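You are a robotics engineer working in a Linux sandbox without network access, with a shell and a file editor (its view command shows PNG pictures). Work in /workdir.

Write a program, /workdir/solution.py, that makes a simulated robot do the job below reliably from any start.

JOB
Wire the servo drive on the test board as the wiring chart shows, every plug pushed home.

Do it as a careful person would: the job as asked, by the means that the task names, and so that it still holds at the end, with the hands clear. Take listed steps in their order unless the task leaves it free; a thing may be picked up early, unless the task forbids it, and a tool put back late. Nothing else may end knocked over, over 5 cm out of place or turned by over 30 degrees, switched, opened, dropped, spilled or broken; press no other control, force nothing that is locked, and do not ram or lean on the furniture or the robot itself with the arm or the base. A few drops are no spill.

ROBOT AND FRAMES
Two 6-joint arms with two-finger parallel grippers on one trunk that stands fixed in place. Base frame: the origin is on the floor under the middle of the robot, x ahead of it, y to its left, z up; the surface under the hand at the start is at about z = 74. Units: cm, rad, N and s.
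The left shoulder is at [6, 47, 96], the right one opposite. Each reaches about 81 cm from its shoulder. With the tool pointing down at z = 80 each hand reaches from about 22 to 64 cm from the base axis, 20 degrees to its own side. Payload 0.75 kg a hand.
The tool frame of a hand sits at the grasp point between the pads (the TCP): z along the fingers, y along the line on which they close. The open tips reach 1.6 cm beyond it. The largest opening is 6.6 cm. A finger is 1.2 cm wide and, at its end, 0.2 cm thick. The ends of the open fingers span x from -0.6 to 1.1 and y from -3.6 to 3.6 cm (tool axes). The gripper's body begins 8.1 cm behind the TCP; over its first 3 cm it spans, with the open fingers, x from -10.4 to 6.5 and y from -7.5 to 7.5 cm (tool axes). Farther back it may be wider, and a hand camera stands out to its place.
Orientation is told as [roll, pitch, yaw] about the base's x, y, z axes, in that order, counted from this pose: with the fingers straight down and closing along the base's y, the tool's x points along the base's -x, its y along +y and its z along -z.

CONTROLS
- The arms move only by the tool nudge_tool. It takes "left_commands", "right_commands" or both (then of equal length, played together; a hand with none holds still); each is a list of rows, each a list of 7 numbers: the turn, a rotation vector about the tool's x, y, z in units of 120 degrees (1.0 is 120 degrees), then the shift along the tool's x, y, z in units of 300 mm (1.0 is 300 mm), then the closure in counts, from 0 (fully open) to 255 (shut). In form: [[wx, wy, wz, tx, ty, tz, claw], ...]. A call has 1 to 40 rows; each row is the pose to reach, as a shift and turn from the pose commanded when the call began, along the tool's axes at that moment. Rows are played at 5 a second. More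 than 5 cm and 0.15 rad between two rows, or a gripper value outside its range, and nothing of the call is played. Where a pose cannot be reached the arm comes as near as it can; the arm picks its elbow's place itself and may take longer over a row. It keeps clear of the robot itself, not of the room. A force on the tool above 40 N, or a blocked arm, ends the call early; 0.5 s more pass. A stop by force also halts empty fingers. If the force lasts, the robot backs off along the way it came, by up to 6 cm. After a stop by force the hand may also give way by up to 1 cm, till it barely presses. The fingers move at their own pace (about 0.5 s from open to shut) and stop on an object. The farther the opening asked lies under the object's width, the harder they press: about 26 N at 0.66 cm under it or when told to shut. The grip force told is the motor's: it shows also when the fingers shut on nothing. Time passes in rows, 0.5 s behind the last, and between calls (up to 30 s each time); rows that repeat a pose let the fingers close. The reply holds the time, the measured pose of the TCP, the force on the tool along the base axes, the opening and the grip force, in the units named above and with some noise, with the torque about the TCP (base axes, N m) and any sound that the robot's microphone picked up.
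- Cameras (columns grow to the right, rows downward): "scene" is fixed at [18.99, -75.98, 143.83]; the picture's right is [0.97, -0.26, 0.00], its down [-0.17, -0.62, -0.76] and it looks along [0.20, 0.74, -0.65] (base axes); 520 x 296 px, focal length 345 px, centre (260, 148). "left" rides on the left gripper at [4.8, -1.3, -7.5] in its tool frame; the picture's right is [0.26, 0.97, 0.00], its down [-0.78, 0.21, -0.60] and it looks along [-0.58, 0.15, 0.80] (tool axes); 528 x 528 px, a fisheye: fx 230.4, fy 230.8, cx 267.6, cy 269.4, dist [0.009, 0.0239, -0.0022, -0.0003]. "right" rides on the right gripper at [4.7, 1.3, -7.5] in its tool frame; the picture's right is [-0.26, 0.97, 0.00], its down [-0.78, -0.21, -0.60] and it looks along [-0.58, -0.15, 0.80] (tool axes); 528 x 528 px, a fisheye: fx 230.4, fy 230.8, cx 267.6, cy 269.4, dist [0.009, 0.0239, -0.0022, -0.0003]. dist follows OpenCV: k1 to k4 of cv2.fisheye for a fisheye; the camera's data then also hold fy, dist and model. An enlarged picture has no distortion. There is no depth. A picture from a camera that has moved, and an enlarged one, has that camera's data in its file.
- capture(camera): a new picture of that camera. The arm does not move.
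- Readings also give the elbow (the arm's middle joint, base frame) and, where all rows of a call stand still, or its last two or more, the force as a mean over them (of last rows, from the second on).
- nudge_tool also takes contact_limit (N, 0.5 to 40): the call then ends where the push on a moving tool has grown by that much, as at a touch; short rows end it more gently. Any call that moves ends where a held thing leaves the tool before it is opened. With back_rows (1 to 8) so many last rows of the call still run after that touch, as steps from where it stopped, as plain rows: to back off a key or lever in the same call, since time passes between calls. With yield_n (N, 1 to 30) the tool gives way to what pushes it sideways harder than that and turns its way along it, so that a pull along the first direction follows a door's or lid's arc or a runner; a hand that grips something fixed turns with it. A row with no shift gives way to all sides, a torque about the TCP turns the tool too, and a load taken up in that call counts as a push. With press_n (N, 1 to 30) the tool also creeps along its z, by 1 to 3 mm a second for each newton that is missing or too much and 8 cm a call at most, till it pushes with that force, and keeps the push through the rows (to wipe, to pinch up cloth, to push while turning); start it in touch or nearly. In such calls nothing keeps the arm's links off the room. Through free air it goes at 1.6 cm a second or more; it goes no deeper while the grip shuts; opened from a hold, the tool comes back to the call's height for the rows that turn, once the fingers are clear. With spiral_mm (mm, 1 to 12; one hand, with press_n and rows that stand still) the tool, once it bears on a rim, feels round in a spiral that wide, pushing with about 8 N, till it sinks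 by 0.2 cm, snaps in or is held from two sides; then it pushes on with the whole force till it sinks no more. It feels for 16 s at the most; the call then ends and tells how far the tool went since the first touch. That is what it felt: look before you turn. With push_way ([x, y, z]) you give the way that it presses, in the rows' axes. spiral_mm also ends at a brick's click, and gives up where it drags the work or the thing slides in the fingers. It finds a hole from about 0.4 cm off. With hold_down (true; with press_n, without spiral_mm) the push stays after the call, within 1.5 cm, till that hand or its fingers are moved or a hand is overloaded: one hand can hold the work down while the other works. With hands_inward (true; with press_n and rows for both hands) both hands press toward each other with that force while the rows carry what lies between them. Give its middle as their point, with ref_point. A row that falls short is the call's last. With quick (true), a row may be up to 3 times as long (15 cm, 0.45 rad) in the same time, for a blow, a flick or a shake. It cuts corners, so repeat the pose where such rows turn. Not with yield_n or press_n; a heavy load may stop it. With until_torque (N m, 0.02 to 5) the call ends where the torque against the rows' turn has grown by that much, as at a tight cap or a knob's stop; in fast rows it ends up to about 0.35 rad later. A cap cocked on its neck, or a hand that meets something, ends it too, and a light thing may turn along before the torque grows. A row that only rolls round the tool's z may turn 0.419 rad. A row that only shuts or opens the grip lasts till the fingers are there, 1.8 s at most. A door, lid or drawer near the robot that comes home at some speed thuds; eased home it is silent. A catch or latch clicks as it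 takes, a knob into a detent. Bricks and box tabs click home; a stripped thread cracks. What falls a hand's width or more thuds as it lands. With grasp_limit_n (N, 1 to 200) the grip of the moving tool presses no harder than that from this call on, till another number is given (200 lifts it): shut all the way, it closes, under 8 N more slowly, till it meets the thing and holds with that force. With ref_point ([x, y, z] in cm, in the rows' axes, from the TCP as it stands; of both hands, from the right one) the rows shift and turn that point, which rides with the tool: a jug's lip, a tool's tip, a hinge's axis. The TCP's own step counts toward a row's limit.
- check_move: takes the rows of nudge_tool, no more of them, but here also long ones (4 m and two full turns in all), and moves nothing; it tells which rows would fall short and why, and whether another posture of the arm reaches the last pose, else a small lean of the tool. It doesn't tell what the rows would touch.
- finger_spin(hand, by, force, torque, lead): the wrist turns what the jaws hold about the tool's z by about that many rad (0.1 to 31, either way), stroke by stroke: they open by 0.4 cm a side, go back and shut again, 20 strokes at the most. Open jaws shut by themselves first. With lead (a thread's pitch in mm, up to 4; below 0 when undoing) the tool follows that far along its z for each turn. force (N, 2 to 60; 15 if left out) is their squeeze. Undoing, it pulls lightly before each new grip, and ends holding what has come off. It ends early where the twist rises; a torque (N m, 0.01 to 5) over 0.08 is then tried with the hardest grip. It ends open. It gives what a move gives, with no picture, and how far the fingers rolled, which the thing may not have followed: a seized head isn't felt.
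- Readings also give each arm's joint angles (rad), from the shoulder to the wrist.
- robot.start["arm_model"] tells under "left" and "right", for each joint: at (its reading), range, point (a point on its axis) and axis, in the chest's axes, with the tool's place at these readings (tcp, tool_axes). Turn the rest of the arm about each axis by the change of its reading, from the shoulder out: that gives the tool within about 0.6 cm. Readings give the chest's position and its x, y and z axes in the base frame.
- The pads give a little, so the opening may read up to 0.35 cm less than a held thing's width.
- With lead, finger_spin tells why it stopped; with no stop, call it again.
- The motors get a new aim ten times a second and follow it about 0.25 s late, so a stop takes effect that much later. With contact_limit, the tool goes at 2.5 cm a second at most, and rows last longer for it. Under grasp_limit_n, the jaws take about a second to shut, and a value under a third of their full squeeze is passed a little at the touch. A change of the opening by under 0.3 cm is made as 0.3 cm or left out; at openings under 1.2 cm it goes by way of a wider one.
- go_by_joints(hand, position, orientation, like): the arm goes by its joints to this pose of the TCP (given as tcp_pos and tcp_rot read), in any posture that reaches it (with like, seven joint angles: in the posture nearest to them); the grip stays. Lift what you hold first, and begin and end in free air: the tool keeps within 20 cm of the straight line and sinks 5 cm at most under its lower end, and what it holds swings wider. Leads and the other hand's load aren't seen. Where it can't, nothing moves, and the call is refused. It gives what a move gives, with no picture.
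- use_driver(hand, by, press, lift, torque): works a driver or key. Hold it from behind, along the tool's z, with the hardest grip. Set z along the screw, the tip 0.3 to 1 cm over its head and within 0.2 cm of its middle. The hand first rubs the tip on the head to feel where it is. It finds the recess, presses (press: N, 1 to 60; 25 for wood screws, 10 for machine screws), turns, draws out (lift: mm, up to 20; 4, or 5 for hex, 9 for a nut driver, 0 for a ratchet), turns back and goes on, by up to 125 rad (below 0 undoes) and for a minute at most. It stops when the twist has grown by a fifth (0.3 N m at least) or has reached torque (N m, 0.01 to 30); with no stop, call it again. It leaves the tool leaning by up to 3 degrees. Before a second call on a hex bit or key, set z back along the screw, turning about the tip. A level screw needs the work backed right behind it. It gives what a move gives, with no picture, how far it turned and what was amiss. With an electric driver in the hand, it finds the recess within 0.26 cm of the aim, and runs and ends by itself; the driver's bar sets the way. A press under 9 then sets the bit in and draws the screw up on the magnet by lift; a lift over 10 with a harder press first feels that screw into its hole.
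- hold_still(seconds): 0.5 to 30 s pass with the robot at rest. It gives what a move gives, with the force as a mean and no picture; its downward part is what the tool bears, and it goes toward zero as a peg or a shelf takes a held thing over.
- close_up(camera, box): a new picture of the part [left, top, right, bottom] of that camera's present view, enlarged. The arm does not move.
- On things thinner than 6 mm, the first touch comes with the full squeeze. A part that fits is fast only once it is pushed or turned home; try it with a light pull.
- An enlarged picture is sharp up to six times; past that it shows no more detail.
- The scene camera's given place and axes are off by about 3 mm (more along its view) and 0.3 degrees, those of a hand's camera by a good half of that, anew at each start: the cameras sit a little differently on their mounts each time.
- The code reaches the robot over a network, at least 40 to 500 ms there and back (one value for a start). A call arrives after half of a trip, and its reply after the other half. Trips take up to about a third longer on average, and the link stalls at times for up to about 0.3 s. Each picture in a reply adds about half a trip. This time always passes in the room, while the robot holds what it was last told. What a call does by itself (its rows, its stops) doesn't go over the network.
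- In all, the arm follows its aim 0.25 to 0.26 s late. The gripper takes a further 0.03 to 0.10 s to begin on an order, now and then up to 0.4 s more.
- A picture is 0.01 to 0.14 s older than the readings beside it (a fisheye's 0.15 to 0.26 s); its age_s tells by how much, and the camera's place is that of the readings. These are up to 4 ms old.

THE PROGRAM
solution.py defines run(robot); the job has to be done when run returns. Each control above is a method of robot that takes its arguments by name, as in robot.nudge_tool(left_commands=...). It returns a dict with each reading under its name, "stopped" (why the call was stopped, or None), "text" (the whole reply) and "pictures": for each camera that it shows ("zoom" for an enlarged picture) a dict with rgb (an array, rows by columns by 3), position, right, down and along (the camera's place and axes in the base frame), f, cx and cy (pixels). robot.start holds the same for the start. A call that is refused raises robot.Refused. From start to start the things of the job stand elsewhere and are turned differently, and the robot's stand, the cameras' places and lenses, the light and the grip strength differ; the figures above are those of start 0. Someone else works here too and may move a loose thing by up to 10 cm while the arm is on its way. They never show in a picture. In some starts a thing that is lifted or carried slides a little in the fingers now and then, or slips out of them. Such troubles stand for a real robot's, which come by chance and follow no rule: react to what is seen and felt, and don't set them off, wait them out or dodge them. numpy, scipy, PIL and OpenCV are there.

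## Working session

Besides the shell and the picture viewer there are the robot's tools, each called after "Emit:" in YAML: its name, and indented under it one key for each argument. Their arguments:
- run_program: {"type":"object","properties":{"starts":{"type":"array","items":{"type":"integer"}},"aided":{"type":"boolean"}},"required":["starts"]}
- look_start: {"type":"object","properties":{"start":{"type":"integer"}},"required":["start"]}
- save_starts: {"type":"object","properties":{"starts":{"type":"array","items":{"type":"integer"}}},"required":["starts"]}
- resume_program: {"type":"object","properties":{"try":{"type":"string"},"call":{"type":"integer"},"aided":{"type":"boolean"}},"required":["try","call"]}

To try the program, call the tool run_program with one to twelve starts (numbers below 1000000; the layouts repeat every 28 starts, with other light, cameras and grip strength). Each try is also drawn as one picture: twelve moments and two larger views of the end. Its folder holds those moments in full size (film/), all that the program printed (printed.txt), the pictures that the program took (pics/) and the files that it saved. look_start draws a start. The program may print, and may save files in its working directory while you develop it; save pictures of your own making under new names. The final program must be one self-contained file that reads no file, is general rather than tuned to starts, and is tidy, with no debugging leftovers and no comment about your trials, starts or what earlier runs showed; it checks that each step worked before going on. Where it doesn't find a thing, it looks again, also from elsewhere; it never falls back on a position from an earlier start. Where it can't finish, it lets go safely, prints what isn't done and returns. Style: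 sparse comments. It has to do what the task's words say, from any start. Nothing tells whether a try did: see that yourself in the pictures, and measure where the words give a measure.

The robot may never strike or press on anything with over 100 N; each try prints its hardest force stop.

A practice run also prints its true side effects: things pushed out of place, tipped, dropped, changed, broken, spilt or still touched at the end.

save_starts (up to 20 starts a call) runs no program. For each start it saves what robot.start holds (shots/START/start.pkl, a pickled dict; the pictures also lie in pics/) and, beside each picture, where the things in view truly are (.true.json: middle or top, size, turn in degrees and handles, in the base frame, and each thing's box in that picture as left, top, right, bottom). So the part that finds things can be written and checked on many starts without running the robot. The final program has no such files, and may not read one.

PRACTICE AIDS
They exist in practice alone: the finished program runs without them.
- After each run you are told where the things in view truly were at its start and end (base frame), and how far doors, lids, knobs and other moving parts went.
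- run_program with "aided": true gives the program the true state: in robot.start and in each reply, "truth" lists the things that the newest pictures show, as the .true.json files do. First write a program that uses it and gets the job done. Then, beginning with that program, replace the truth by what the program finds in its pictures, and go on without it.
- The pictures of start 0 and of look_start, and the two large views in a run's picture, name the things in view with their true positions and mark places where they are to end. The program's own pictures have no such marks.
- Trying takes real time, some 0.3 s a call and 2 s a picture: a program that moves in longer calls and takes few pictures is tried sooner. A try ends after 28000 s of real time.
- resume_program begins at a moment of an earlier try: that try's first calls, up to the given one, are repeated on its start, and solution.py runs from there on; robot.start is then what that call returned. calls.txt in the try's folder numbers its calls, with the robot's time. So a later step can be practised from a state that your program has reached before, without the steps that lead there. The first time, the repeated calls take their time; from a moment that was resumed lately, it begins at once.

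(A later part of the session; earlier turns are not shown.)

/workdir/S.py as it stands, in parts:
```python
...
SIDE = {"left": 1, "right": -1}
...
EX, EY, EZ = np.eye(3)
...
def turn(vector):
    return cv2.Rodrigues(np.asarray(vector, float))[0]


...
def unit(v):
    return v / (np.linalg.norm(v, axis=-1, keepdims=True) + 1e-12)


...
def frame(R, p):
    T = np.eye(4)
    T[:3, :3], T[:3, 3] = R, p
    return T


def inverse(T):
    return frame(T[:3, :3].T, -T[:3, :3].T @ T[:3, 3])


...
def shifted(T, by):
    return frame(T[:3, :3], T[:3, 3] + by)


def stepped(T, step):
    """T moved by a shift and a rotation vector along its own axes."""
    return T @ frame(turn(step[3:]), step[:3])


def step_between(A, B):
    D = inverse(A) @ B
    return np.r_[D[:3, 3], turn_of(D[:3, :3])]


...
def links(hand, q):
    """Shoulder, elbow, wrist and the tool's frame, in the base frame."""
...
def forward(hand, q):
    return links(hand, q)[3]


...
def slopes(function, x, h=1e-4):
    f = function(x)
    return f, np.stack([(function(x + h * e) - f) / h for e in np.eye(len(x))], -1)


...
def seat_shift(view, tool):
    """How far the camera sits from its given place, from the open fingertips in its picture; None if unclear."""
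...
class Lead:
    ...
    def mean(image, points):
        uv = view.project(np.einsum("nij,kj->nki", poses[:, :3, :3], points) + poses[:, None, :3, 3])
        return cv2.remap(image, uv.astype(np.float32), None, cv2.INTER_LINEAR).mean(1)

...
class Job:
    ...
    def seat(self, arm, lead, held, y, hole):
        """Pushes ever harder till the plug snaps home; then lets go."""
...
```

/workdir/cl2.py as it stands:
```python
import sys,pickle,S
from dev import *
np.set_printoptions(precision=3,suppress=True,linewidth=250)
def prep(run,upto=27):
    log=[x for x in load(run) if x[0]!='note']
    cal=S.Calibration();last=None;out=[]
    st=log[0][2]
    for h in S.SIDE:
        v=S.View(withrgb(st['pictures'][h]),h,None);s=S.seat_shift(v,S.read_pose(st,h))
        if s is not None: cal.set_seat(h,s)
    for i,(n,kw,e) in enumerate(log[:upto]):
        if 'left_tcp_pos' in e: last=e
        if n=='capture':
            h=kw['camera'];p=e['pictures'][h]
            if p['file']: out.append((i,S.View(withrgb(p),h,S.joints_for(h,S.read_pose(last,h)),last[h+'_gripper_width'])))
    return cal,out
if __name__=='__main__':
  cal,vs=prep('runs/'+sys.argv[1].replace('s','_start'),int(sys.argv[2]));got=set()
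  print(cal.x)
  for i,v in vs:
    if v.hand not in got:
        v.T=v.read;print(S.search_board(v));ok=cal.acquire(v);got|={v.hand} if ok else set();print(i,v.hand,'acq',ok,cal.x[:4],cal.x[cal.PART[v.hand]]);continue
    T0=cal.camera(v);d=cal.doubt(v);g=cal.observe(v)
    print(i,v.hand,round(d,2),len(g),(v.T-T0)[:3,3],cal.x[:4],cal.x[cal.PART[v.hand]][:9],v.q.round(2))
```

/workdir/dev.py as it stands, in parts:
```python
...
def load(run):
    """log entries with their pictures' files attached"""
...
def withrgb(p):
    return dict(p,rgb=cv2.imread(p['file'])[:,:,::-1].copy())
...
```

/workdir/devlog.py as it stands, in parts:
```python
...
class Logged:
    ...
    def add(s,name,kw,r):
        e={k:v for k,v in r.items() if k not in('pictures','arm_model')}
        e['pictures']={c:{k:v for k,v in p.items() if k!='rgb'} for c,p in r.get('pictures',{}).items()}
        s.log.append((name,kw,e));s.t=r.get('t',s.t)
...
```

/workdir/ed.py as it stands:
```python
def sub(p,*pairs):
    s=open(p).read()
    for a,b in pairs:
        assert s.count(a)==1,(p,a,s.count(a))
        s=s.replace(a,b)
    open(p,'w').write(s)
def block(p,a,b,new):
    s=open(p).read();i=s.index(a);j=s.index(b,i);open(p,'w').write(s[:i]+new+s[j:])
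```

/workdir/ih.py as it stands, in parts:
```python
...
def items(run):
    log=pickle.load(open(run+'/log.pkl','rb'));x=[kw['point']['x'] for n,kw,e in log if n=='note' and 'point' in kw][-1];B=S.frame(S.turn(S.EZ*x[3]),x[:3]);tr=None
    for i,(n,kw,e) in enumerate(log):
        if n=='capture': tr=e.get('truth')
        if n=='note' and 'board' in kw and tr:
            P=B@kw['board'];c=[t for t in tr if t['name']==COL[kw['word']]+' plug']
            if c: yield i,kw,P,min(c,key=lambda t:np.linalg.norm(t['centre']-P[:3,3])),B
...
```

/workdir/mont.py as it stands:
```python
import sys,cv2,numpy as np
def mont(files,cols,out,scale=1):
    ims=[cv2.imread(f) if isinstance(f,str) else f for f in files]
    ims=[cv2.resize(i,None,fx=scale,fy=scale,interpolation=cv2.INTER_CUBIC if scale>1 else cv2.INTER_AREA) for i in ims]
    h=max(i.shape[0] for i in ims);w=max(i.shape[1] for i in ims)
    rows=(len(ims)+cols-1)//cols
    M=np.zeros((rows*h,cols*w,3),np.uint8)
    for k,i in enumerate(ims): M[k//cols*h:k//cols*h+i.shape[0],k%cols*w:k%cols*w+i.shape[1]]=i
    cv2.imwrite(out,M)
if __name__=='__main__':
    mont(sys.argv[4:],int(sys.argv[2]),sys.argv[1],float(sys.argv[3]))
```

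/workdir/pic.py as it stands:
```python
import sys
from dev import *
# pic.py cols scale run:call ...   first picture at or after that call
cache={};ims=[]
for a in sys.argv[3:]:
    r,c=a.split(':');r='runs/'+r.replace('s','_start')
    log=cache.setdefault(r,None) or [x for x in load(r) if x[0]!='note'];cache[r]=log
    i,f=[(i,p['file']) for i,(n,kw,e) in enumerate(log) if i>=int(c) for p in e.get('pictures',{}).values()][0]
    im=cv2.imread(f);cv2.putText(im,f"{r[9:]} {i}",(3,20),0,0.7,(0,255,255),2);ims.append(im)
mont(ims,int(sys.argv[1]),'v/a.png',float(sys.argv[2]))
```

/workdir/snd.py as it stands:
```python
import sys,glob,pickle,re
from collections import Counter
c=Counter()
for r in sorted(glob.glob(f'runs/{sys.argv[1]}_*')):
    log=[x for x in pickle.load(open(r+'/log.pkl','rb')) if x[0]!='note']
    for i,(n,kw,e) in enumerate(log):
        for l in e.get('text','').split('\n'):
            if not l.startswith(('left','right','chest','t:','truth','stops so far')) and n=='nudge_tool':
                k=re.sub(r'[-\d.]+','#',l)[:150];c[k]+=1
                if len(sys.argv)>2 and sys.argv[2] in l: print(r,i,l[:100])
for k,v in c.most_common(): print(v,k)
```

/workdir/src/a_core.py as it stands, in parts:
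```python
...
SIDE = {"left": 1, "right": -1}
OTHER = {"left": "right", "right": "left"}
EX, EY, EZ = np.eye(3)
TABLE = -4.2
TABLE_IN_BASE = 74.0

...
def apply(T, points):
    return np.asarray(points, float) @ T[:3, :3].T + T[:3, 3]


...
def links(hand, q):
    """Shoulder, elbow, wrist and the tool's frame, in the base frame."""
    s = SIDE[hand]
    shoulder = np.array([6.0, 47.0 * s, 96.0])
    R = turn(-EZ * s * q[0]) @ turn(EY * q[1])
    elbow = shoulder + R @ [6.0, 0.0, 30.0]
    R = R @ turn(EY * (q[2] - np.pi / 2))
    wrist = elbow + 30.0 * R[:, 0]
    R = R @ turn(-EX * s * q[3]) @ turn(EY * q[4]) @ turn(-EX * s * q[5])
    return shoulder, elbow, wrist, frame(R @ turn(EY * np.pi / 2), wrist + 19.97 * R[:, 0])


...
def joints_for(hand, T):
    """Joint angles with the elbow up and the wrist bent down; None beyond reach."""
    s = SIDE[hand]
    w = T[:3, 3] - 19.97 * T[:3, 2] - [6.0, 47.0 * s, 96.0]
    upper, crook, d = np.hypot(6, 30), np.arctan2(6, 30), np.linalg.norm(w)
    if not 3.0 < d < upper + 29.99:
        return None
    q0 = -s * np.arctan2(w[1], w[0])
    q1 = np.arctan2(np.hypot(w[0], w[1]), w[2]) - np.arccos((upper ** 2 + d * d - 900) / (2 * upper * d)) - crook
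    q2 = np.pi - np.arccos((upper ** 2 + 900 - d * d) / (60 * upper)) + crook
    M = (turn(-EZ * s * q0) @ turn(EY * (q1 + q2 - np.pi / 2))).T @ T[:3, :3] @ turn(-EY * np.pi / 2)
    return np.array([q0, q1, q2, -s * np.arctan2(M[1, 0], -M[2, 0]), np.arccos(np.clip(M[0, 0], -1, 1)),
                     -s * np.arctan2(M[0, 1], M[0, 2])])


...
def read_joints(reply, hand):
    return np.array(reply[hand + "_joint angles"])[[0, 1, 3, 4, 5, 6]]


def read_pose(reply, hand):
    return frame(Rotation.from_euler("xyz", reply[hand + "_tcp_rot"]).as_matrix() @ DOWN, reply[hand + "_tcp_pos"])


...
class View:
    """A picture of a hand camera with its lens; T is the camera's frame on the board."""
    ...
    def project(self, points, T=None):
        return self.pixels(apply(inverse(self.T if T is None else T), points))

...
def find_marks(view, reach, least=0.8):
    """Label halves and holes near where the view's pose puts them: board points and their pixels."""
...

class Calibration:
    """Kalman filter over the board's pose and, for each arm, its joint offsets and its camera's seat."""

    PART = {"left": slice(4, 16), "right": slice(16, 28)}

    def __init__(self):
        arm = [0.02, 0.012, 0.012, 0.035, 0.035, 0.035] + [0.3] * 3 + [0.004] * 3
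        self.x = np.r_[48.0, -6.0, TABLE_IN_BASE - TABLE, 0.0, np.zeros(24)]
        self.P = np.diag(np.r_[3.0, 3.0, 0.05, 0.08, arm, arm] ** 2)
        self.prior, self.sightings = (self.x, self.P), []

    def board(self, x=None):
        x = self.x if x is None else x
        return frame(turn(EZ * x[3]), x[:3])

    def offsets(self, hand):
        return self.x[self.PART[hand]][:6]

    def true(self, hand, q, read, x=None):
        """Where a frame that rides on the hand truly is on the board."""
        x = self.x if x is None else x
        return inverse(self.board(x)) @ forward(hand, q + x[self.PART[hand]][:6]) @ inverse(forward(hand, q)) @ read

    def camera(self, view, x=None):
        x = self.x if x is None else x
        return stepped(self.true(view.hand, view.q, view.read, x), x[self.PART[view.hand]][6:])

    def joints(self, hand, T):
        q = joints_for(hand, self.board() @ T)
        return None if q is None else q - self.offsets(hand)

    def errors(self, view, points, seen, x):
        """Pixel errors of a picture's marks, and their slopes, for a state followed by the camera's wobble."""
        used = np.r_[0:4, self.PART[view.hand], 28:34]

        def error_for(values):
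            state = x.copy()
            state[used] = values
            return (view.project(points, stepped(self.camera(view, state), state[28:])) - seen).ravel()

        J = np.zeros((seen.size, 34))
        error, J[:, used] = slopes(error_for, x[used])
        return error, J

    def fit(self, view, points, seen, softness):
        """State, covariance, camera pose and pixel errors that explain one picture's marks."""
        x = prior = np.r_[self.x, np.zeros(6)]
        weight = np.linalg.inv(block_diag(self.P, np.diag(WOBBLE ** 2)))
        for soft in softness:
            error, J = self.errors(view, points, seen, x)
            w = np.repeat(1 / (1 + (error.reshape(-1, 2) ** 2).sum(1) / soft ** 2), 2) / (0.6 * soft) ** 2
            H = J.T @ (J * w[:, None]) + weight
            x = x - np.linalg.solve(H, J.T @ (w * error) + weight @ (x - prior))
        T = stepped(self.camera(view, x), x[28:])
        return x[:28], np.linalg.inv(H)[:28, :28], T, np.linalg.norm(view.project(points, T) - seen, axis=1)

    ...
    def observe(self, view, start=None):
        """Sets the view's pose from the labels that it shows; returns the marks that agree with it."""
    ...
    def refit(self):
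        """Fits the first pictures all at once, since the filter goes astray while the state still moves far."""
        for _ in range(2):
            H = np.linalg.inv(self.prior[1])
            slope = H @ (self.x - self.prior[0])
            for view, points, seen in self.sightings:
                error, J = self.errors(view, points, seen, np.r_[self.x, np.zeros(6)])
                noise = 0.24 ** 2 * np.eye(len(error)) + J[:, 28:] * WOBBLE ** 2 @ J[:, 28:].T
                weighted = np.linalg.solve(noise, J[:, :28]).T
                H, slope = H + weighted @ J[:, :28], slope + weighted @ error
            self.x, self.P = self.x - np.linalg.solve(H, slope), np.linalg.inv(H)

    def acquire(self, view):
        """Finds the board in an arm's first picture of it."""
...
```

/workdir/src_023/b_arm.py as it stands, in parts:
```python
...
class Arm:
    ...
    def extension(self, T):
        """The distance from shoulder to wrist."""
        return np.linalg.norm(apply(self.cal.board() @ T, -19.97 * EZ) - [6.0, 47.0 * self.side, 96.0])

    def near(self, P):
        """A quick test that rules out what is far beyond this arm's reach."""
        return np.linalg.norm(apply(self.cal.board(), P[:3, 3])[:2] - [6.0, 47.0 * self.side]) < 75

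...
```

```bash
cd /workdir && cat > mkcal.py <<'E'
import sys,pickle,S
from dev import *
from multiprocessing import Pool
def one(run):
    S.WOBBLE=np.array([0.3]*3+[0.012]*3)
    pts=pickle.load(open(run+'/points.pkl','rb'))
    log=[x for x in load(run) if x[0]!='note']
    cal=S.Calibration();cal.sightings=[0]*99;last=None;out=[];st=log[0][2];seat={}
    for h in S.SIDE:
        v=S.View(withrgb(st['pictures'][h]),h,None);seat[h]=S.seat_shift(v,S.read_pose(st,h))
    x=pts[min(pts)]['x'];P=pts[min(pts)]['P'];prevq={};way={}
    cal.doubt=lambda v:1.0
    for i,(n,kw,e) in enumerate(log[:520]):
        if 'left_tcp_pos' in e:
            last=e
            for h in S.SIDE:
                q=S.read_joints(e,h);d=q-prevq.get(h,q);way[h]=np.where(np.abs(d)>0.004,np.sign(d),way.get(h,np.zeros(6)));prevq[h]=q
        if n=='capture':
            h=kw['camera'];p=e['pictures'][h];q=S.joints_for(h,S.read_pose(last,h))
            if not p['file'] or sum(o['hand']==h and np.abs(o['q']-q).max()<0.05 for o in out)>=1: continue
            v=S.View(withrgb(p),h,q,last[h+'_gripper_width'])
            cal.x,cal.P=x.copy(),P.copy()
            g=cal.observe(v)
            if len(g)>=3:
                points,seen,names=S.find_marks(v,0.25)
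                if len(names)<3: continue
                k=np.linalg.norm(v.project(points)-seen,axis=1)<0.8
                v.rgb=v.rgb[:1,:1].copy()
                if k.sum()>=3: out.append(dict(i=i,hand=h,q=q,view=v,points=points[k],seen=seen[k],way=way[h].copy(),force=last[h+'_ft_force']))
    return run,dict(x=x,seat=seat,views=out)
if __name__=='__main__':
    runs=sorted(glob.glob('runs/02[23]_*'))
    with Pool(2) as p: D=dict(p.map(one,runs,1))
    pickle.dump(D,open('cal.pkl','wb'))
    for r,d in D.items(): print(r,[sum(v['hand']==h for v in d['views']) for h in S.SIDE],d['x'][4:10],d['x'][16:22])
E
export OMP_NUM_THREADS=1 OPENBLAS_NUM_THREADS=1; time python3 mkcal.py
```

```text
runs/022_start0 [20, 20] [ 0.018 -0.009  0.01  -0.011 -0.041  0.001] [-0.018 -0.004 -0.     0.017  0.046  0.03 ]
runs/022_start1 [24, 20] [-0.01  -0.006 -0.     0.022 -0.013  0.041] [-0.024 -0.009  0.001  0.084 -0.021  0.005]
runs/022_start2 [23, 18] [ 0.011  0.004 -0.006 -0.027  0.025  0.021] [ 0.012  0.007  0.003 -0.037 -0.003  0.001]
runs/022_start3 [24, 20] [-0.005 -0.001  0.003 -0.009  0.007 -0.012] [ 0.015 -0.002  0.006 -0.012 -0.042  0.029]
runs/022_start4 [26, 10] [ 0.017  0.006 -0.006 -0.035  0.027  0.013] [-0.001  0.003 -0.004 -0.002  0.039  0.014]
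runs/022_start5 [17, 16] [ 0.005  0.004 -0.009 -0.001  0.001 -0.029] [-0.017  0.001  0.004  0.034  0.002 -0.007]
runs/022_start6 [19, 24] [-0.016 -0.011  0.007  0.063 -0.014 -0.077] [-0.008  0.001 -0.     0.001  0.016 -0.004]
runs/022_start7 [22, 19] [ 0.006  0.008 -0.012 -0.013  0.014  0.051] [-0.006 -0.002  0.003  0.016 -0.002  0.037]
runs/023_start10 [20, 19] [-0.011 -0.009  0.005  0.048  0.013 -0.01 ] [ 0.027  0.003 -0.008 -0.075  0.027  0.035]
runs/023_start11 [25, 19] [-0.002  0.002 -0.002  0.001 -0.003  0.026] [-0.006 -0.002  0.006  0.018 -0.02  -0.026]
runs/023_start12 [26, 15] [-0.017 -0.003 -0.004  0.045 -0.003 -0.042] [ 0.02  -0.     0.001 -0.05  -0.034 -0.03 ]
runs/023_start13 [18, 19] [ 0.009  0.006 -0.008 -0.034  0.021 -0.004] [ 0.002 -0.002  0.     0.014 -0.01   0.049]
runs/023_start14 [19, 19] [ 0.017  0.008 -0.005 -0.05  -0.021 -0.076] [-0.003 -0.001 -0.003  0.008 -0.013  0.057]
runs/023_start15 [15, 19] [ 0.02   0.005  0.001 -0.033 -0.009 -0.016] [-0.002  0.007 -0.001 -0.027  0.043 -0.01 ]
runs/023_start16 [19, 22] [-0.007  0.001  0.003  0.014  0.004  0.001] [ 0.017  0.006  0.001 -0.037 -0.016 -0.015]
runs/023_start17 [28, 10] [ 0.001 -0.003  0.007  0.013 -0.033  0.051] [-0.027 -0.005  0.014  0.054 -0.007 -0.065]
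runs/023_start18 [12, 19] [-0.    -0.009  0.02  -0.028 -0.04  -0.058] [-0.002 -0.003 -0.009  0.036 -0.034 -0.016]
runs/023_start19 [17, 12] [-0.029 -0.018  0.006  0.065  0.076 -0.001] [ 0.02  -0.006  0.003  0.017 -0.031 -0.07 ]
runs/023_start8 [21, 18] [ 0.022  0.011 -0.005 -0.041  0.004 -0.023] [ 0.037  0.019 -0.015 -0.12   0.047  0.015]
runs/023_start9 [14, 24] [ 0.005 -0.004  0.01  -0.02  -0.024 -0.003] [-0.012 -0.004  0.006  0.042 -0.027 -0.049]
real	1m9.625s
user	2m11.898s
sys	0m3.753s
```

```bash
cd /workdir && cat > calm.py <<'E'
import sys,pickle,S,numpy as np
from S import *
from scipy.optimize import least_squares
np.set_printoptions(precision=3,suppress=True,linewidth=250)
D=pickle.load(open('cal.pkl','rb'))
# measured camera pose and its information, per view
for r,d in D.items():
    for o in d['views']:
        v=o['view'];T=v.T
        e,J=slopes(lambda s:(v.project(o['points'],stepped(T,s))-o['seen']).ravel(),np.zeros(6))
        o['e'],o['J'],o['T']=e,J,T
        o['seat']=inverse(forward(o['hand'],o['q']))@v.read
def whiten(w):
  for r,d in D.items():
    for o in d['views']:
        J,e=o['J'],o['e'];Q,R=np.linalg.qr(J);e6=Q.T@e
        C=0.24**2*np.eye(6)+R*w**2@R.T;L=np.linalg.inv(np.linalg.cholesky(C));o['A'],o['b']=L@R,L@e6
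def grav(h,q):
    # torque-like terms
    def U(q):
        s,e,w,T=links(h,q);return 1.0*e[2]+0.9*w[2]+0.5*T[2,3]
    return slopes(lambda q:np.array([U(q)]),q)[1][0]
for r,d in D.items():
    for o in d['views']: o['g']=grav(o['hand'],o['q'])
G=dict(off=[0.02,0.012,0.012,0.035,0.035,0.035],seat=[0.04]*3+[0.004]*3,flange=[0.03,0.03],flpos=[0.3]*3,tilt=[0.01,0.01],bpos=[0.3]*3,gain=[0.01]*6,sag=[1e-4,2e-4,1e-3,1e-3],lash=[0.003]*6,link=[0.2,0.2])
QM=np.array([0.8,0.3,1.8,-0.4,0.9,1.0])
def fw(h,q,link):
    s,e,w,T=links(h,q)
    return shifted(T,link[0]*unit(e-s)+link[1]*unit(w-e))
def cam(o,b,p,seat0):
    z=lambda k:p.get(k,np.zeros(len(G[k])))
    h=o['hand'];q=o['q']+z('off')+z('gain')*(o['q']-QM)+np.r_[0,z('sag')*o['g'][1:5],0]+z('lash')*o['way']
    T=fw(h,q,z('link'))
    if 'flange' in p or 'flpos' in p: T=stepped(stepped(T,np.r_[z('flpos')-15*EZ,z('flange'),0]),[0,0,15,0,0,0])
    if 'tilt' in p or 'bpos' in p:
        s=np.array([6,47*SIDE[h],96.]);T=frame(turn(np.r_[z('tilt'),0]),s+z('bpos'))@shifted(T,-s)
    return stepped(inverse(frame(turn(EZ*b[3]),b[:3]))@T@o['seat'],z('seat')+np.r_[seat0,0,0,0])
def fit(d,keys):
    sig=np.concatenate([G[k] for k in keys]);n=len(sig)
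    def split(x):
        out={};i=0
        for k in keys: out[k]=x[i:i+len(G[k])];i+=len(G[k])
        return out
    def un(x): return np.r_[48,-6,78.2,0]+x[:4]*[3,3,0.05,0.08],{'left':split(x[4:4+n]*sig),'right':split(x[4+n:]*sig)}
    def res(x):
        b,p=un(x)
        return np.concatenate([x]+[o['A']@step_between(o['T'],cam(o,b,p[o['hand']],d['seat'][o['hand']]))+o['b'] for o in d['views']])
    x=np.zeros(4+2*n);x[:4]=(d['x'][:4]-[48,-6,78.2,0])/[3,3,0.05,0.08]
    for _ in range(3):
        e,J=slopes(res,x,1e-3);H=J.T@J;x=x-np.linalg.solve(H,J.T@e)
    e=res(x)
    return (e**2).sum(),np.linalg.slogdet(H)[1],len(e)-len(x),un(x)
whiten(np.array([0.04]*3+[0.0012]*3))
if __name__=='__main__':
  runs=['runs/023_start19','runs/023_start8','runs/022_start1','runs/023_start10']
  for extra in [a.split(',') if a!='-' else [] for a in sys.argv[1:]]:
    out=[fit(D[r],['off','seat']+extra) for r in runs]
    print(extra,[f'{c:.0f}/{n}' for c,l,n,_ in out],round(sum(c+l for c,l,_,_ in out)))
    for k in extra: print('     ',k,*[o[3][1][h][k] for o in out[:2] for h in SIDE])
E
export OMP_NUM_THREADS=1 OPENBLAS_NUM_THREADS=1; (python3 calm.py - flange flpos tilt bpos > a.txt &  python3 calm.py gain sag lash link > b.txt; wait; cat a.txt b.txt)
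```

```text
[] ['243/174', '321/234', '330/264', '168/234'] 1655
['flange'] ['233/174', '315/234', '319/264', '161/234'] 1691
      flange [ 0.    -0.009] [ 0.001 -0.004] [ 0.001 -0.004] [-0.005 -0.004]
['flpos'] ['213/174', '278/234', '288/264', '145/234'] 1600
      flpos [-0.053  0.055  0.249] [-0.119 -0.028  0.008] [-0.157 -0.004 -0.165] [-0.184  0.227 -0.008]
['tilt'] ['128/174', '239/234', '250/264', '108/234'] 1371
      tilt [-0.006  0.016] [-0.002  0.008] [-0.007 -0.017] [ 0.003 -0.009]
['bpos'] ['195/174', '135/234', '186/264', '148/234'] 1295
      bpos [ 0.129  0.037 -0.552] [-0.12  -0.089 -0.127] [ 0.071 -0.336  0.524] [-0.057  0.245  0.267]
['gain'] ['219/174', '242/234', '279/264', '148/234'] 1691
      gain [-0.002 -0.     0.003 -0.     0.004  0.   ] [ 0.003  0.001 -0.001 -0.001  0.     0.002] [-0.003  0.003  0.002  0.     0.002 -0.004] [-0.005 -0.002  0.001  0.001  0.    -0.001]
['sag'] ['217/174', '277/234', '316/264', '151/234'] 1647
      sag [ 0.     0.    -0.     0.001] [-0.  0. -0. -0.] [-0.     0.     0.001  0.001] [0. 0. 0. 0.]
['lash'] ['233/174', '305/234', '322/264', '155/234'] 1824
      lash [-0.    -0.     0.     0.001  0.     0.001] [0.    0.    0.    0.    0.    0.001] [-0.001  0.     0.    -0.    -0.    -0.   ] [ 0. -0.  0. -0.  0. -0.]
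['link'] ['214/174', '260/234', '242/264', '161/234'] 1522
      link [-0.179  0.101] [-0.041 -0.029] [0.268 0.028] [0.116 0.062]
```

```bash
cd /workdir && export OMP_NUM_THREADS=1 OPENBLAS_NUM_THREADS=1; (python3 calm.py tilt,bpos tilt,bpos,link tilt,bpos,flpos > a.txt &  python3 calm.py tilt,bpos,gain tilt,bpos,sag tilt,bpos,flange > b.txt; wait; cat a.txt b.txt)
```

```text
['tilt', 'bpos'] ['119/174', '125/234', '145/264', '101/234'] 1166
      tilt [-0.008  0.016] [0.    0.009] [ 0.001 -0.004] [-0.004 -0.003]
      bpos [0.138 0.075 0.132] [-0.126 -0.127  0.159] [ 0.07  -0.364  0.371] [-0.057  0.274  0.07 ]
['tilt', 'bpos', 'link'] ['118/174', '123/234', '131/264', '100/234'] 1195
      tilt [-0.007  0.016] [-0.     0.009] [ 0.    -0.004] [-0.005 -0.003]
      bpos [0.138 0.068 0.165] [-0.126 -0.12   0.148] [ 0.069 -0.368  0.352] [-0.056  0.277  0.117]
      link [-0.032  0.012] [ 0.011 -0.026] [0.031 0.011] [-0.062  0.003]
['tilt', 'bpos', 'flpos'] ['104/174', '110/234', '130/264', '84/234'] 1182
      tilt [-0.008  0.016] [0.    0.008] [ 0.001 -0.004] [-0.004 -0.003]
      bpos [0.139 0.066 0.044] [-0.127 -0.119  0.116] [ 0.072 -0.372  0.317] [-0.059  0.281  0.   ]
      flpos [-0.159  0.034 -0.057] [-0.12   0.016 -0.02 ] [-0.085  0.101 -0.044] [-0.151  0.028 -0.041]
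['tilt', 'bpos', 'gain'] ['113/174', '116/234', '132/264', '94/234'] 1333
      tilt [-0.007  0.018] [0.001 0.008] [ 0.001 -0.004] [-0.004 -0.003]
      bpos [0.138 0.04  0.087] [-0.126 -0.092  0.195] [ 0.071 -0.346  0.301] [-0.058  0.255  0.141]
      gain [ 0.     0.002 -0.     0.     0.     0.001] [ 0.001 -0.    -0.    -0.    -0.     0.001] [ 0.     0.001  0.    -0.     0.    -0.001] [-0.001 -0.003 -0.001  0.001 -0.     0.001]
['tilt', 'bpos', 'sag'] ['106/174', '121/234', '142/264', '97/234'] 1229
      tilt [-0.008  0.017] [0.001 0.008] [ 0.002 -0.003] [-0.004 -0.004]
      bpos [0.138 0.073 0.106] [-0.126 -0.126  0.172] [ 0.07  -0.354  0.347] [-0.057  0.264  0.106]
      sag [-0.     0.    -0.     0.001] [-0.  0. -0. -0.] [ 0. -0.  0.  0.] [ 0. -0. -0.  0.]
['tilt', 'bpos', 'flange'] ['111/174', '121/234', '141/264', '95/234'] 1213
      tilt [-0.007  0.017] [-0.     0.009] [ 0.001 -0.004] [-0.004 -0.003]
      bpos [0.138 0.073 0.142] [-0.127 -0.126  0.169] [ 0.07  -0.362  0.379] [-0.058  0.272  0.076]
      flange [ 0.001 -0.008] [-0.    -0.004] [-0.001 -0.005] [-0.001 -0.004]
```

```bash
cd /workdir && python3 - <<'E'
from ed import *
block('src/a_core.py','class Calibration:','    def camera(self, view, x=None):','''class Calibration:
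    """Kalman filter over the board's pose and, for each arm, its joint offsets, its camera's seat and its own seat."""

    PART = {"left": slice(4, 21), "right": slice(21, 38)}

    def __init__(self):
        arm = [0.02, 0.012, 0.012, 0.035, 0.035, 0.035] + [0.3] * 3 + [0.004] * 3 + [0.3] * 3 + [0.01] * 2
        self.x = np.r_[48.0, -6.0, TABLE_IN_BASE - TABLE, 0.0, np.zeros(34)]
        self.P = np.diag(np.r_[3.0, 3.0, 0.05, 0.08, arm, arm] ** 2)
        self.prior, self.sightings = (self.x, self.P), []

    def board(self, x=None):
        x = self.x if x is None else x
        return frame(turn(EZ * x[3]), x[:3])

    def base(self, hand, x):
        """The base frame of that arm's readings, on the board."""
        seat, shoulder = x[self.PART[hand]][12:], SHOULDER * [1, SIDE[hand], 1]
        return inverse(self.board(x)) @ frame(turn([*seat[3:], 0]), shoulder + seat[:3]) @ frame(np.eye(3), -shoulder)

    def true(self, hand, q, read, x=None):
        """Where a frame that rides on the hand truly is on the board."""
        x = self.x if x is None else x
        return self.base(hand, x) @ forward(hand, q + x[self.PART[hand]][:6]) @ inverse(forward(hand, q)) @ read

''')
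s=open('src/a_core.py').read()
for a,b in (("""        q = joints_for(hand, self.board() @ T)
        return None if q is None else q - self.offsets(hand)""","""        q = joints_for(hand, inverse(self.base(hand, self.x)) @ T)
        return None if q is None else q - self.x[self.PART[hand]][:6]"""),
("np.r_[0:4, self.PART[view.hand], 28:34]","np.r_[0:4, self.PART[view.hand], -6:0]"),("state[28:]","state[-6:]"),("(seen.size, 34)","(seen.size, len(x))"),
("x[28:])","x[-6:])"),("x[:28], np.linalg.inv(H)[:28, :28]","x[:-6], np.linalg.inv(H)[:-6, :-6]"),("J[:, 28:]","J[:, -6:]"),("J[:, :28]","J[:, :-6]"),
("shoulder = np.array([6.0, 47.0 * s, 96.0])","shoulder = SHOULDER * [1, s, 1]"),("- [6.0, 47.0 * s, 96.0]","- SHOULDER * [1, s, 1]"),
("TABLE = -4.2\n","SHOULDER = np.array([6.0, 47.0, 96.0])\nTABLE = -4.2\n"),('OTHER = {"left": "right", "right": "left"}\n','')):
    assert a in s,a
    s=s.replace(a,b)
open('src/a_core.py','w').write(s)
sub('src/b_arm.py',("- [6.0, 47.0 * self.side, 96.0])","- SHOULDER * [1, self.side, 1])"),("- [6.0, 47.0 * self.side])","- SHOULDER[:2] * [1, self.side])"))
E
grep -n "OTHER\|offsets(" src/*.py; sed -n 32,60p src/a_core.py; python3 build.py devlog.py
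cat > cl3.py <<'E'
import sys,S,time
from cl2 import *
from multiprocessing import Pool
def one(a):
    run,batch=a
    cal,vs=prep(run,130);got=set();n=[];d=[];t=time.process_time()
    if not batch: cal.sightings=[0]*99
    for i,v in vs:
        if v.hand not in got:
            if cal.acquire(v): got.add(v.hand)
            else: print('noacq',run)
            continue
        T0=cal.camera(v);g=cal.observe(v);n.append(len(g))
        if i>27 and g:
            p=np.array([0,np.clip(v.T[1,3],-35,25),0]);d.append(np.linalg.norm(S.apply(v.T@S.inverse(T0),p)-p))
    return f'{run} {batch} marks {sum(n)} zero {n.count(0)} rms {np.sqrt(np.mean(np.square(d))):.3f} max {max(d):.2f} {time.process_time()-t:.0f}s {cal.x[:4]}'
if __name__=='__main__':
  with Pool(2) as p:
    for l in p.map(one,[(f'runs/023_start{k}',b) for k in (19,8,10,14,17) for b in (0,1)],1): print(l)
E
export OMP_NUM_THREADS=1 OPENBLAS_NUM_THREADS=1; python3 cl3.py
```

```text
WORDS = dict(zip(HOLES, np.frombuffer(zlib.decompress(base64.b64decode(LETTERING)), np.uint8)
                 .reshape(5, 28, 84).astype(np.float32) / 3))


# ---------------------------------------------------------------- geometry

def turn(vector):
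    return cv2.Rodrigues(np.asarray(vector, float))[0]


def turn_of(R):
    return Rotation.from_matrix(R).as_rotvec()


def unit(v):
    return v / (np.linalg.norm(v, axis=-1, keepdims=True) + 1e-12)


def wrap(angle):
    return (angle + np.pi) % (2 * np.pi) - np.pi


def frame(R, p):
    T = np.eye(4)
    T[:3, :3], T[:3, 3] = R, p
    return T


def inverse(T):multiprocessing.pool.RemoteTraceback: 
"""
Traceback (most recent call last):
  File "/workdir/cl3.py", line 10, in one
    if cal.acquire(v): got.add(v.hand)
       ~~~~~~~~~~~^^^
  File "/workdir/S.py", line 395, in acquire
    return len(self.observe(view, start=inverse(self.board(pose)) @ view.read)) >= 8
               ~~~~~~~~~~~~^^^^^^^^^^^^^^^^^^^^^^^^^^^^^^^^^^^^^^^^^^^^^^^^^^^
  File "/workdir/S.py", line 357, in observe
    reach, scale = np.clip(self.doubt(view) + 0.25, 0.4, 1.6), view.f[0] / 230
                           ~~~~~~~~~~^^^^^^
  File "/workdir/S.py", line 348, in doubt
    T = self.camera(view)
  File "/workdir/S.py", line 315, in camera
    return stepped(self.true(view.hand, view.q, view.read, x), x[self.PART[view.hand]][6:])
  File "/workdir/S.py", line 87, in stepped
    return T @ frame(turn(step[3:]), step[:3])
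                     ~~~~^^^^^^^^^^
  File "/workdir/S.py", line 52, in turn
    return cv2.Rodrigues(np.asarray(vector, float))[0]
           ~~~~~~~~~~~~~^^^^^^^^^^^^^^^^^^^^^^^^^^^
cv2.error: OpenCV(4.12.0) /io/opencv/modules/calib3d/src/calibration_base.cpp:131: error: (-2:Unspecified error) in function 'void cv::Rodrigues(cv::InputArray, cv::OutputArray, cv::OutputArray)'
> Input matrix must be 1x3 or 3x1 for a rotation vector, or 3x3 for a rotation matrix:
>     '((srcSz == Size(3, 1) || srcSz == Size(1, 3)) && srccn == 1) || (srcSz == Size(1, 1) && srccn == 3) || (srcSz == Size(3, 3) && srccn == 1)'
> where
>     'srcSz' is [1 x 8]

"""

The above exception was the direct cause of the following exception:

Traceback (most recent call last):
  File "/workdir/cl3.py", line 19, in <module>
    for l in p.map(one,[(f'runs/023_start{k}',b) for k in (19,8,10,14,17) for b in (0,1)],1): print(l)
             ~~~~~^^^^^^^^^^^^^^^^^^^^^^^^^^^^^^^^^^^^^^^^^^^^^^^^^^^^^^^^^^^^^^^^^^^^^^^^^^
cv2.error: OpenCV(4.12.0) /io/opencv/modules/calib3d/src/calibration_base.cpp:131: error: (-2:Unspecified error) in function 'void cv::Rodrigues(cv::InputArray, cv::OutputArray, cv::OutputArray)'
> Input matrix must be 1x3 or 3x1 for a rotation vector, or 3x3 for a rotation matrix:
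>     '((srcSz == Size(3, 1) || srcSz == Size(1, 3)) && srccn == 1) || (srcSz == Size(1, 1) && srccn == 3) || (srcSz == Size(3, 3) && srccn == 1)'
> where
>     'srcSz' is [1 x 8]
```

```bash
cd /workdir && sed -i 's/x\[self.PART\[view.hand\]\]\[6:\])/x[self.PART[view.hand]][6:12])/' src/a_core.py && sed -i "s/self.cal.x\[4:16\], '\\\\n', self.cal.x\[16:\]/self.cal.x[4:21], '\\\\n', self.cal.x[21:]/" src/g_job.py && grep -n "cal.x" src/g_job.py; python3 build.py devlog.py; export OMP_NUM_THREADS=1 OPENBLAS_NUM_THREADS=1; python3 cl3.py 2>&1 | tail -12
```

```text
72:        say(self.cal.x[:4], '\n', self.cal.x[4:21], '\n', self.cal.x[21:])  #DEV
runs/023_start19 0 marks 363 zero 5 rms 0.147 max 0.36 18s [46.847 -0.971 78.193  0.013]
runs/023_start19 1 marks 429 zero 2 rms 0.054 max 0.16 20s [46.842 -0.801 78.192  0.016]
runs/023_start8 0 marks 469 zero 3 rms 0.045 max 0.10 21s [46.755  3.16  78.191 -0.007]
runs/023_start8 1 marks 468 zero 3 rms 0.040 max 0.09 22s [46.744  3.1   78.19  -0.008]
runs/023_start10 0 marks 373 zero 0 rms 0.059 max 0.15 16s [46.732 -1.771 78.192 -0.002]
runs/023_start10 1 marks 374 zero 0 rms 0.059 max 0.16 19s [46.72  -1.738 78.192 -0.001]
runs/023_start14 0 marks 395 zero 1 rms 0.054 max 0.11 18s [47.518 -1.215 78.192  0.002]
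runs/023_start14 1 marks 394 zero 1 rms 0.047 max 0.11 19s [47.49  -1.382 78.191 -0.002]
runs/023_start17 0 marks 286 zero 2 rms 0.071 max 0.13 20s [52.459 13.276 78.188 -0.008]
runs/023_start17 1 marks 285 zero 2 rms 0.083 max 0.17 18s [52.482 13.252 78.187 -0.009]
```

```bash
cd /workdir && awk '/== call 65 /,/== call 136/' runs/023_start11/o.txt | grep -v '^  along' | cut -c1-150 | grep -v "E4\|E12" | head -50; python3 snd.py 023 pop; python3 snd.py 023 thud; grep -h "^examine" runs/023_start11/o.txt | cut -c1-150
```

```text
== call 65 t=117 cpu=24 home 1
  [('black', 1, np.int64(0)), ('yellow', 2, np.int64(0)), ('red', 2, np.int64(0)), ('green', 2, np.int64(0)), ('blue', 2, np.int64(0))] [-5.97 -5.56] 
   effort 9.2 0.1 0.0
PLAN black 9.2 left [0.4, 0, 0, -0.55, 1.3, 0.0] direct
close [ 0.03 -0.02  0.06 -0.    0.01  0.02] [np.float32(1.28), np.float32(0.45)]
down [ 0.21 -0.37  0.25  0.01  0.01 -0.  ] dz -0.32 [-5.89  6.11  7.8 ] None
grip 2.14 None
EXP 50.0
in hand [ 0.2   0.04 -0.14  0.03  0.04 -0.01] 0.41 0 2.23
  run [-0.41  0.11 -0.35] T[-0.46  0.11 -0.36] 4 90
  run [-0.63  0.03  0.09] T[-0.66 -0.09  0.14] 4 91
  run [-0.56  0.03  0.  ] T[-0.66  0.01  0.04] 4 91
  in [ 0.05  0.05 -0.07] T[-0.06  0.01  0.04] 3 90
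  E8 [ 0.06  0.03 -0.08] [12. -1. -1.] T[0.04 0.01 0.04] 5 91 
enter 12 0.07
in hand [ 0.15  0.08 -0.01  0.02  0.01  0.04] 0.52 0 2.2
  run [-0.41 -0.05 -0.04] T[-0.46 -0.19 -0.06] 1 91
  in [ 0.01  0.04 -0.07] T[ 0.04 -0.19  0.04] -1 89
  E8 [ 0.13  0.14 -0.08] [13. -0. -1.] T[ 0.14 -0.09  0.14] -1 88 
  E15 [ 0.16  0.18 -0.08] [15.  8. -2.] T[ 0.14 -0.09  0.14] -2 88 
enter 15 0.16
  run [-0.33 -0.04  0.07] T[-0.36 -0.29  0.44] -3 89
  in [-0.09 -0.14 -0.06] T[-0.06 -0.29  0.34] -3 89
  E8 [-0.   -0.13 -0.15] [14.  1. -0.] T[-0.06 -0.29  0.24] -3 89 
enter 8 -0.0
  run [-0.45 -0.04  0.03] T[-0.46 -0.19 -0.06] -3 89
  in [-0.04 -0.06 -0.03] T[-0.06 -0.29 -0.06] -3 89
  E8 [-0.02 -0.07 -0.01] [14. -1. -3.] T[-0.06 -0.29  0.04] -2 89 
enter 8 -0.02
  run [-0.45 -0.21  0.01] T[-0.46 -0.39  0.14] -3 93
  run [-0.48  0.14  0.02] T[-0.56 -0.09  0.14] -3 92
  run [-0.43  0.18 -0.  ] T[-0.46  0.01  0.14] -3 92
  run [-0.4  -0.16 -0.  ] T[-0.46 -0.39  0.14] -3 92
  in [ 0.05  0.01 -0.05] T[ 0.04 -0.19  0.04] -3 89
  E8 [ 0.21  0.03 -0.04] [ 7.  5. -2.] T[ 0.14 -0.19  0.04] -3 89 
  E15 [ 0.22  0.03 -0.06] [15.  9. -1.] T[ 0.14 -0.19  0.04] -3 89 
enter 15 0.22
  run [-0.41  0.06 -0.07] T[-0.46 -0.19  0.04] -3 90
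  in [-0.03 -0.03 -0.05] T[-0.06 -0.19  0.04] -3 89
  E8 [-0.01 -0.03 -0.06] [13.  0. -0.] T[-0.06 -0.19  0.04] -3 89 
enter 8 -0.01
TROUBLE the plug does not go in 
== call 136 t=227 cpu=32 home 1
runs/023_start11 248 heard: pop
runs/023_start18 344 heard: pop
117 heard: snap
17 stopped in row # (right hand): the force on the tool passed its limit at # N (the readings are from after the stop); the commanded pose is now the mea
5 stopped in row # (left hand): the force on the tool passed its limit at # N (the readings are from after the stop); the commanded pose is now the meas
2 heard: pop
117 heard: snap
17 stopped in row # (right hand): the force on the tool passed its limit at # N (the readings are from after the stop); the commanded pose is now the mea
5 stopped in row # (left hand): the force on the tool passed its limit at # N (the readings are from after the stop); the commanded pose is now the meas
2 heard: pop
examine red -35.53 True [ 0.12  0.02 -0.05 -0.   -0.02 -0.01] 0.91 0 T[ 0.91 -0.14  0.07] -1 90
examine green -27.09 True [ 0.22  0.   -0.11 -0.   -0.04  0.  ] 0.93 0 T[ 0.92 -0.08  0.07] -1 89
examine blue -19.12 True [0.07 0.   0.03 0.   0.   0.01] 0.86 0 T[ 0.93 -0.04  0.18] -1 88
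examine blue -9.2 True [ 0.12  0.03  0.01  0.   -0.   -0.01] 0.75 0 T[ 0.94 -0.06  0.08] 179 90
examine green -4.6 True [ 0.18 -0.01 -0.12 -0.   -0.05  0.01] 0.88 0 T[ 0.94 -0.07  0.08] -0 90
examine red 0.0 True [ 0.1  -0.    0.03  0.    0.    0.01] 0.88 0 T[ 0.95 -0.07  0.18] 1 89
examine yellow 4.6 True [-0.07  0.09  0.21 -0.    0.07 -0.03] 0.79 0 T[0.95 0.03 0.08] -3 90
examine yellow 4.6 True [ 0.07  0.13  0.02  0.    0.   -0.05] 0.64 0 T[0.95 0.03 0.08] -3 90
examine black 9.2 True [ 0.1   0.01 -0.16 -0.   -0.06 -0.  ] 0.68 0 T[ 0.86 -0.07  0.08] -0 90
examine yellow 20.87 True [ 0.23 -0.01  0.02 -0.    0.01  0.  ] 0.03 1 T[-4.93 -3.93 -3.33] -1 88
examine yellow 20.87 True [-0.21 -0.   -0.03  0.   -0.01  0.  ] 0.01 1 T[-4.93 -3.93 -3.33] -1 88
examine yellow 20.87 True [ 0.02 -0.    0.   -0.    0.    0.  ] 0.03 1 T[-4.93 -3.93 -3.33] -1 88
examine black 25.87 True [ 0.11 -0.09 -0.14  0.   -0.05  0.04] 0.69 0 T[ 0.89 -0.14  0.07] 3 90
examine yellow 20.87 False [ 0.02 -0.    0.   -0.    0.    0.  ] 0.01 1 T[-4.92 -3.93 -3.33] -1 88
examine red -35.53 True [ 0.11  0.02 -0.04 -0.   -0.02 -0.01] 0.89 0 T[ 0.92 -0.14  0.08] -1 90
examine green -27.09 True [ 0.22  0.   -0.1   0.   -0.04  0.  ] 0.86 0 T[ 0.93 -0.08  0.08] -1 89
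examine blue -19.12 True [0.07 0.   0.03 0.   0.   0.01] 0.88 0 T[ 0.94 -0.05  0.18] -1 88
examine blue -9.2 True [ 0.12  0.02 -0.02 -0.   -0.01 -0.  ] 0.81 0 T[ 0.95 -0.07  0.08] 179 90
examine green -4.6 True [ 0.21 -0.01 -0.12 -0.   -0.05  0.01] 0.86 0 T[ 0.96 -0.07  0.08] -0 90
examine red 0.0 True [ 0.11 -0.    0.03  0.    0.    0.01] 0.94 0 T[ 0.96 -0.07  0.18] 1 89
examine yellow 4.6 True [-0.08  0.09  0.21  0.    0.07 -0.04] 0.78 0 T[0.97 0.03 0.08] -3 91
examine black 9.2 True [ 0.11  0.02 -0.16  0.   -0.06 -0.01] 0.63 0 T[ 0.87 -0.07  0.08] -0 90
examine yellow 20.87 True [ 0.05  0.03  0.1   0.    0.03 -0.  ] 0.73 0 T[ 0.99 -0.04  0.08] -0 90
examine black 25.87 True [ 0.17 -0.08 -0.17 -0.   -0.06  0.04] 0.7 0 T[ 0.89 -0.14  0.08] 3 90
```

```bash
cd /workdir && grep -h "^examine" runs/023_start15/o.txt | cut -c1-150; python3 - <<'E'
import pickle,numpy as np
log=[e for e in pickle.load(open('/workdir/runs/023_start15/log.pkl','rb')) if e[0]!='note']
last=None
for i,(n,kw,e) in enumerate(log):
    c=[t['centre'] for t in e.get('truth') or [] if t['name']=='blue plug' and abs(t['centre'][1]+20.5)<0.5 and t['centre'][0]>45]
    if c and c!=last: print(i,c,end='; ');last=c
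print([t for t in log[-1][2]['truth'] if 'blue' in t['name']])
E
python3 pic.py 3 0.8 023s15:364 023s15:368 023s15:394 023s15:397 023s15:421 023s15:482
```

```text
examine red -35.53 False [-0.43 -0.02  0.16  0.    0.07 -0.01] 0.89 0 T[1.42 0.24 0.36] 1 84
examine red -35.53 True [ 0.18 -0.02 -0.1   0.   -0.04  0.01] 0.81 0 T[2.05 0.26 0.16] 1 91
examine green -27.09 True [ 0.15 -0.03 -0.17 -0.   -0.07  0.02] 0.88 0 T[1.96 0.32 0.17] 2 91
examine blue -19.12 True [-0.18  0.   -0.03  0.   -0.02  0.01] 0.93 0 T[1.68 0.35 0.17] 2 91
examine blue -9.2 True [ 0.05 -0.1   0.02 -0.    0.    0.05] 0.85 0 T[1.79 0.23 0.17] 183 89
examine green -4.6 True [ 0.11 -0.01 -0.11  0.   -0.04  0.01] 0.88 0 T[1.74 0.33 0.17] 1 90
examine red 0.0 True [ 0.03  0.01  0.01  0.    0.   -0.  ] 0.77 0 T[1.59 0.33 0.17] 1 90
examine yellow 4.6 True [ 0.07  0.03 -0.01  0.   -0.01  0.01] 0.72 0 T[1.65 0.33 0.17] 2 91
examine black 9.2 True [ 0.08  0.09 -0.17 -0.   -0.06 -0.02] 0.65 0 T[1.5  0.32 0.18] -0 90
examine yellow 20.87 True [ 0.06 -0.03  0.07  0.    0.02  0.03] 0.79 0 T[1.48 0.25 0.18] 3 90
examine black 25.87 True [ 0.25  0.06 -0.2   0.   -0.07 -0.01] 0.63 0 T[1.43 0.35 0.18] 1 91
256 [[45.1, -20.5, 78.3]]; 257 [[45.3, -20.6, 78.4]]; 258 [[45.4, -20.6, 78.3]]; 259 [[45.7, -20.6, 78.3]]; 372 [[45.7, -20.5, 78.1]]; 374 [[45.7, -20.4, 78.2]]; 375 [[45.6, -20.7, 78.3]]; 377 [[45.6, -20.6, 78.3]]; 378 [[45.6, -20.5, 78.1]]; 401 [[45.6, -20.7, 78.2]]; 404 [[45.6, -20.7, 78.3]]; 406 [[45.6, -20.5, 78.2]]; [{'name': 'blue lead', 'centre': [38.3, -21.2, 78.7], 'corners': [[43.4, -10.8, 78.3], [42.9, -10.9, 78.3], [35.3, -28.2, 77.7], [36.1, -29.2, 79.0]], 'top_z': 79.3}, {'name': 'blue plug', 'centre': [45.8, -10.7, 78.2], 'size': [1.6, 1.6, 5.1], 'yaw': 92.0, 'tilt': 89, 'foot_top_z': [77.2, 79.2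]}, {'name': 'blue plug', 'centre': [45.6, -20.5, 78.2], 'size': [1.6, 1.6, 5.1], 'yaw': -89.0, 'tilt': 91, 'foot_top_z': [77.0, 79.3]}]
```

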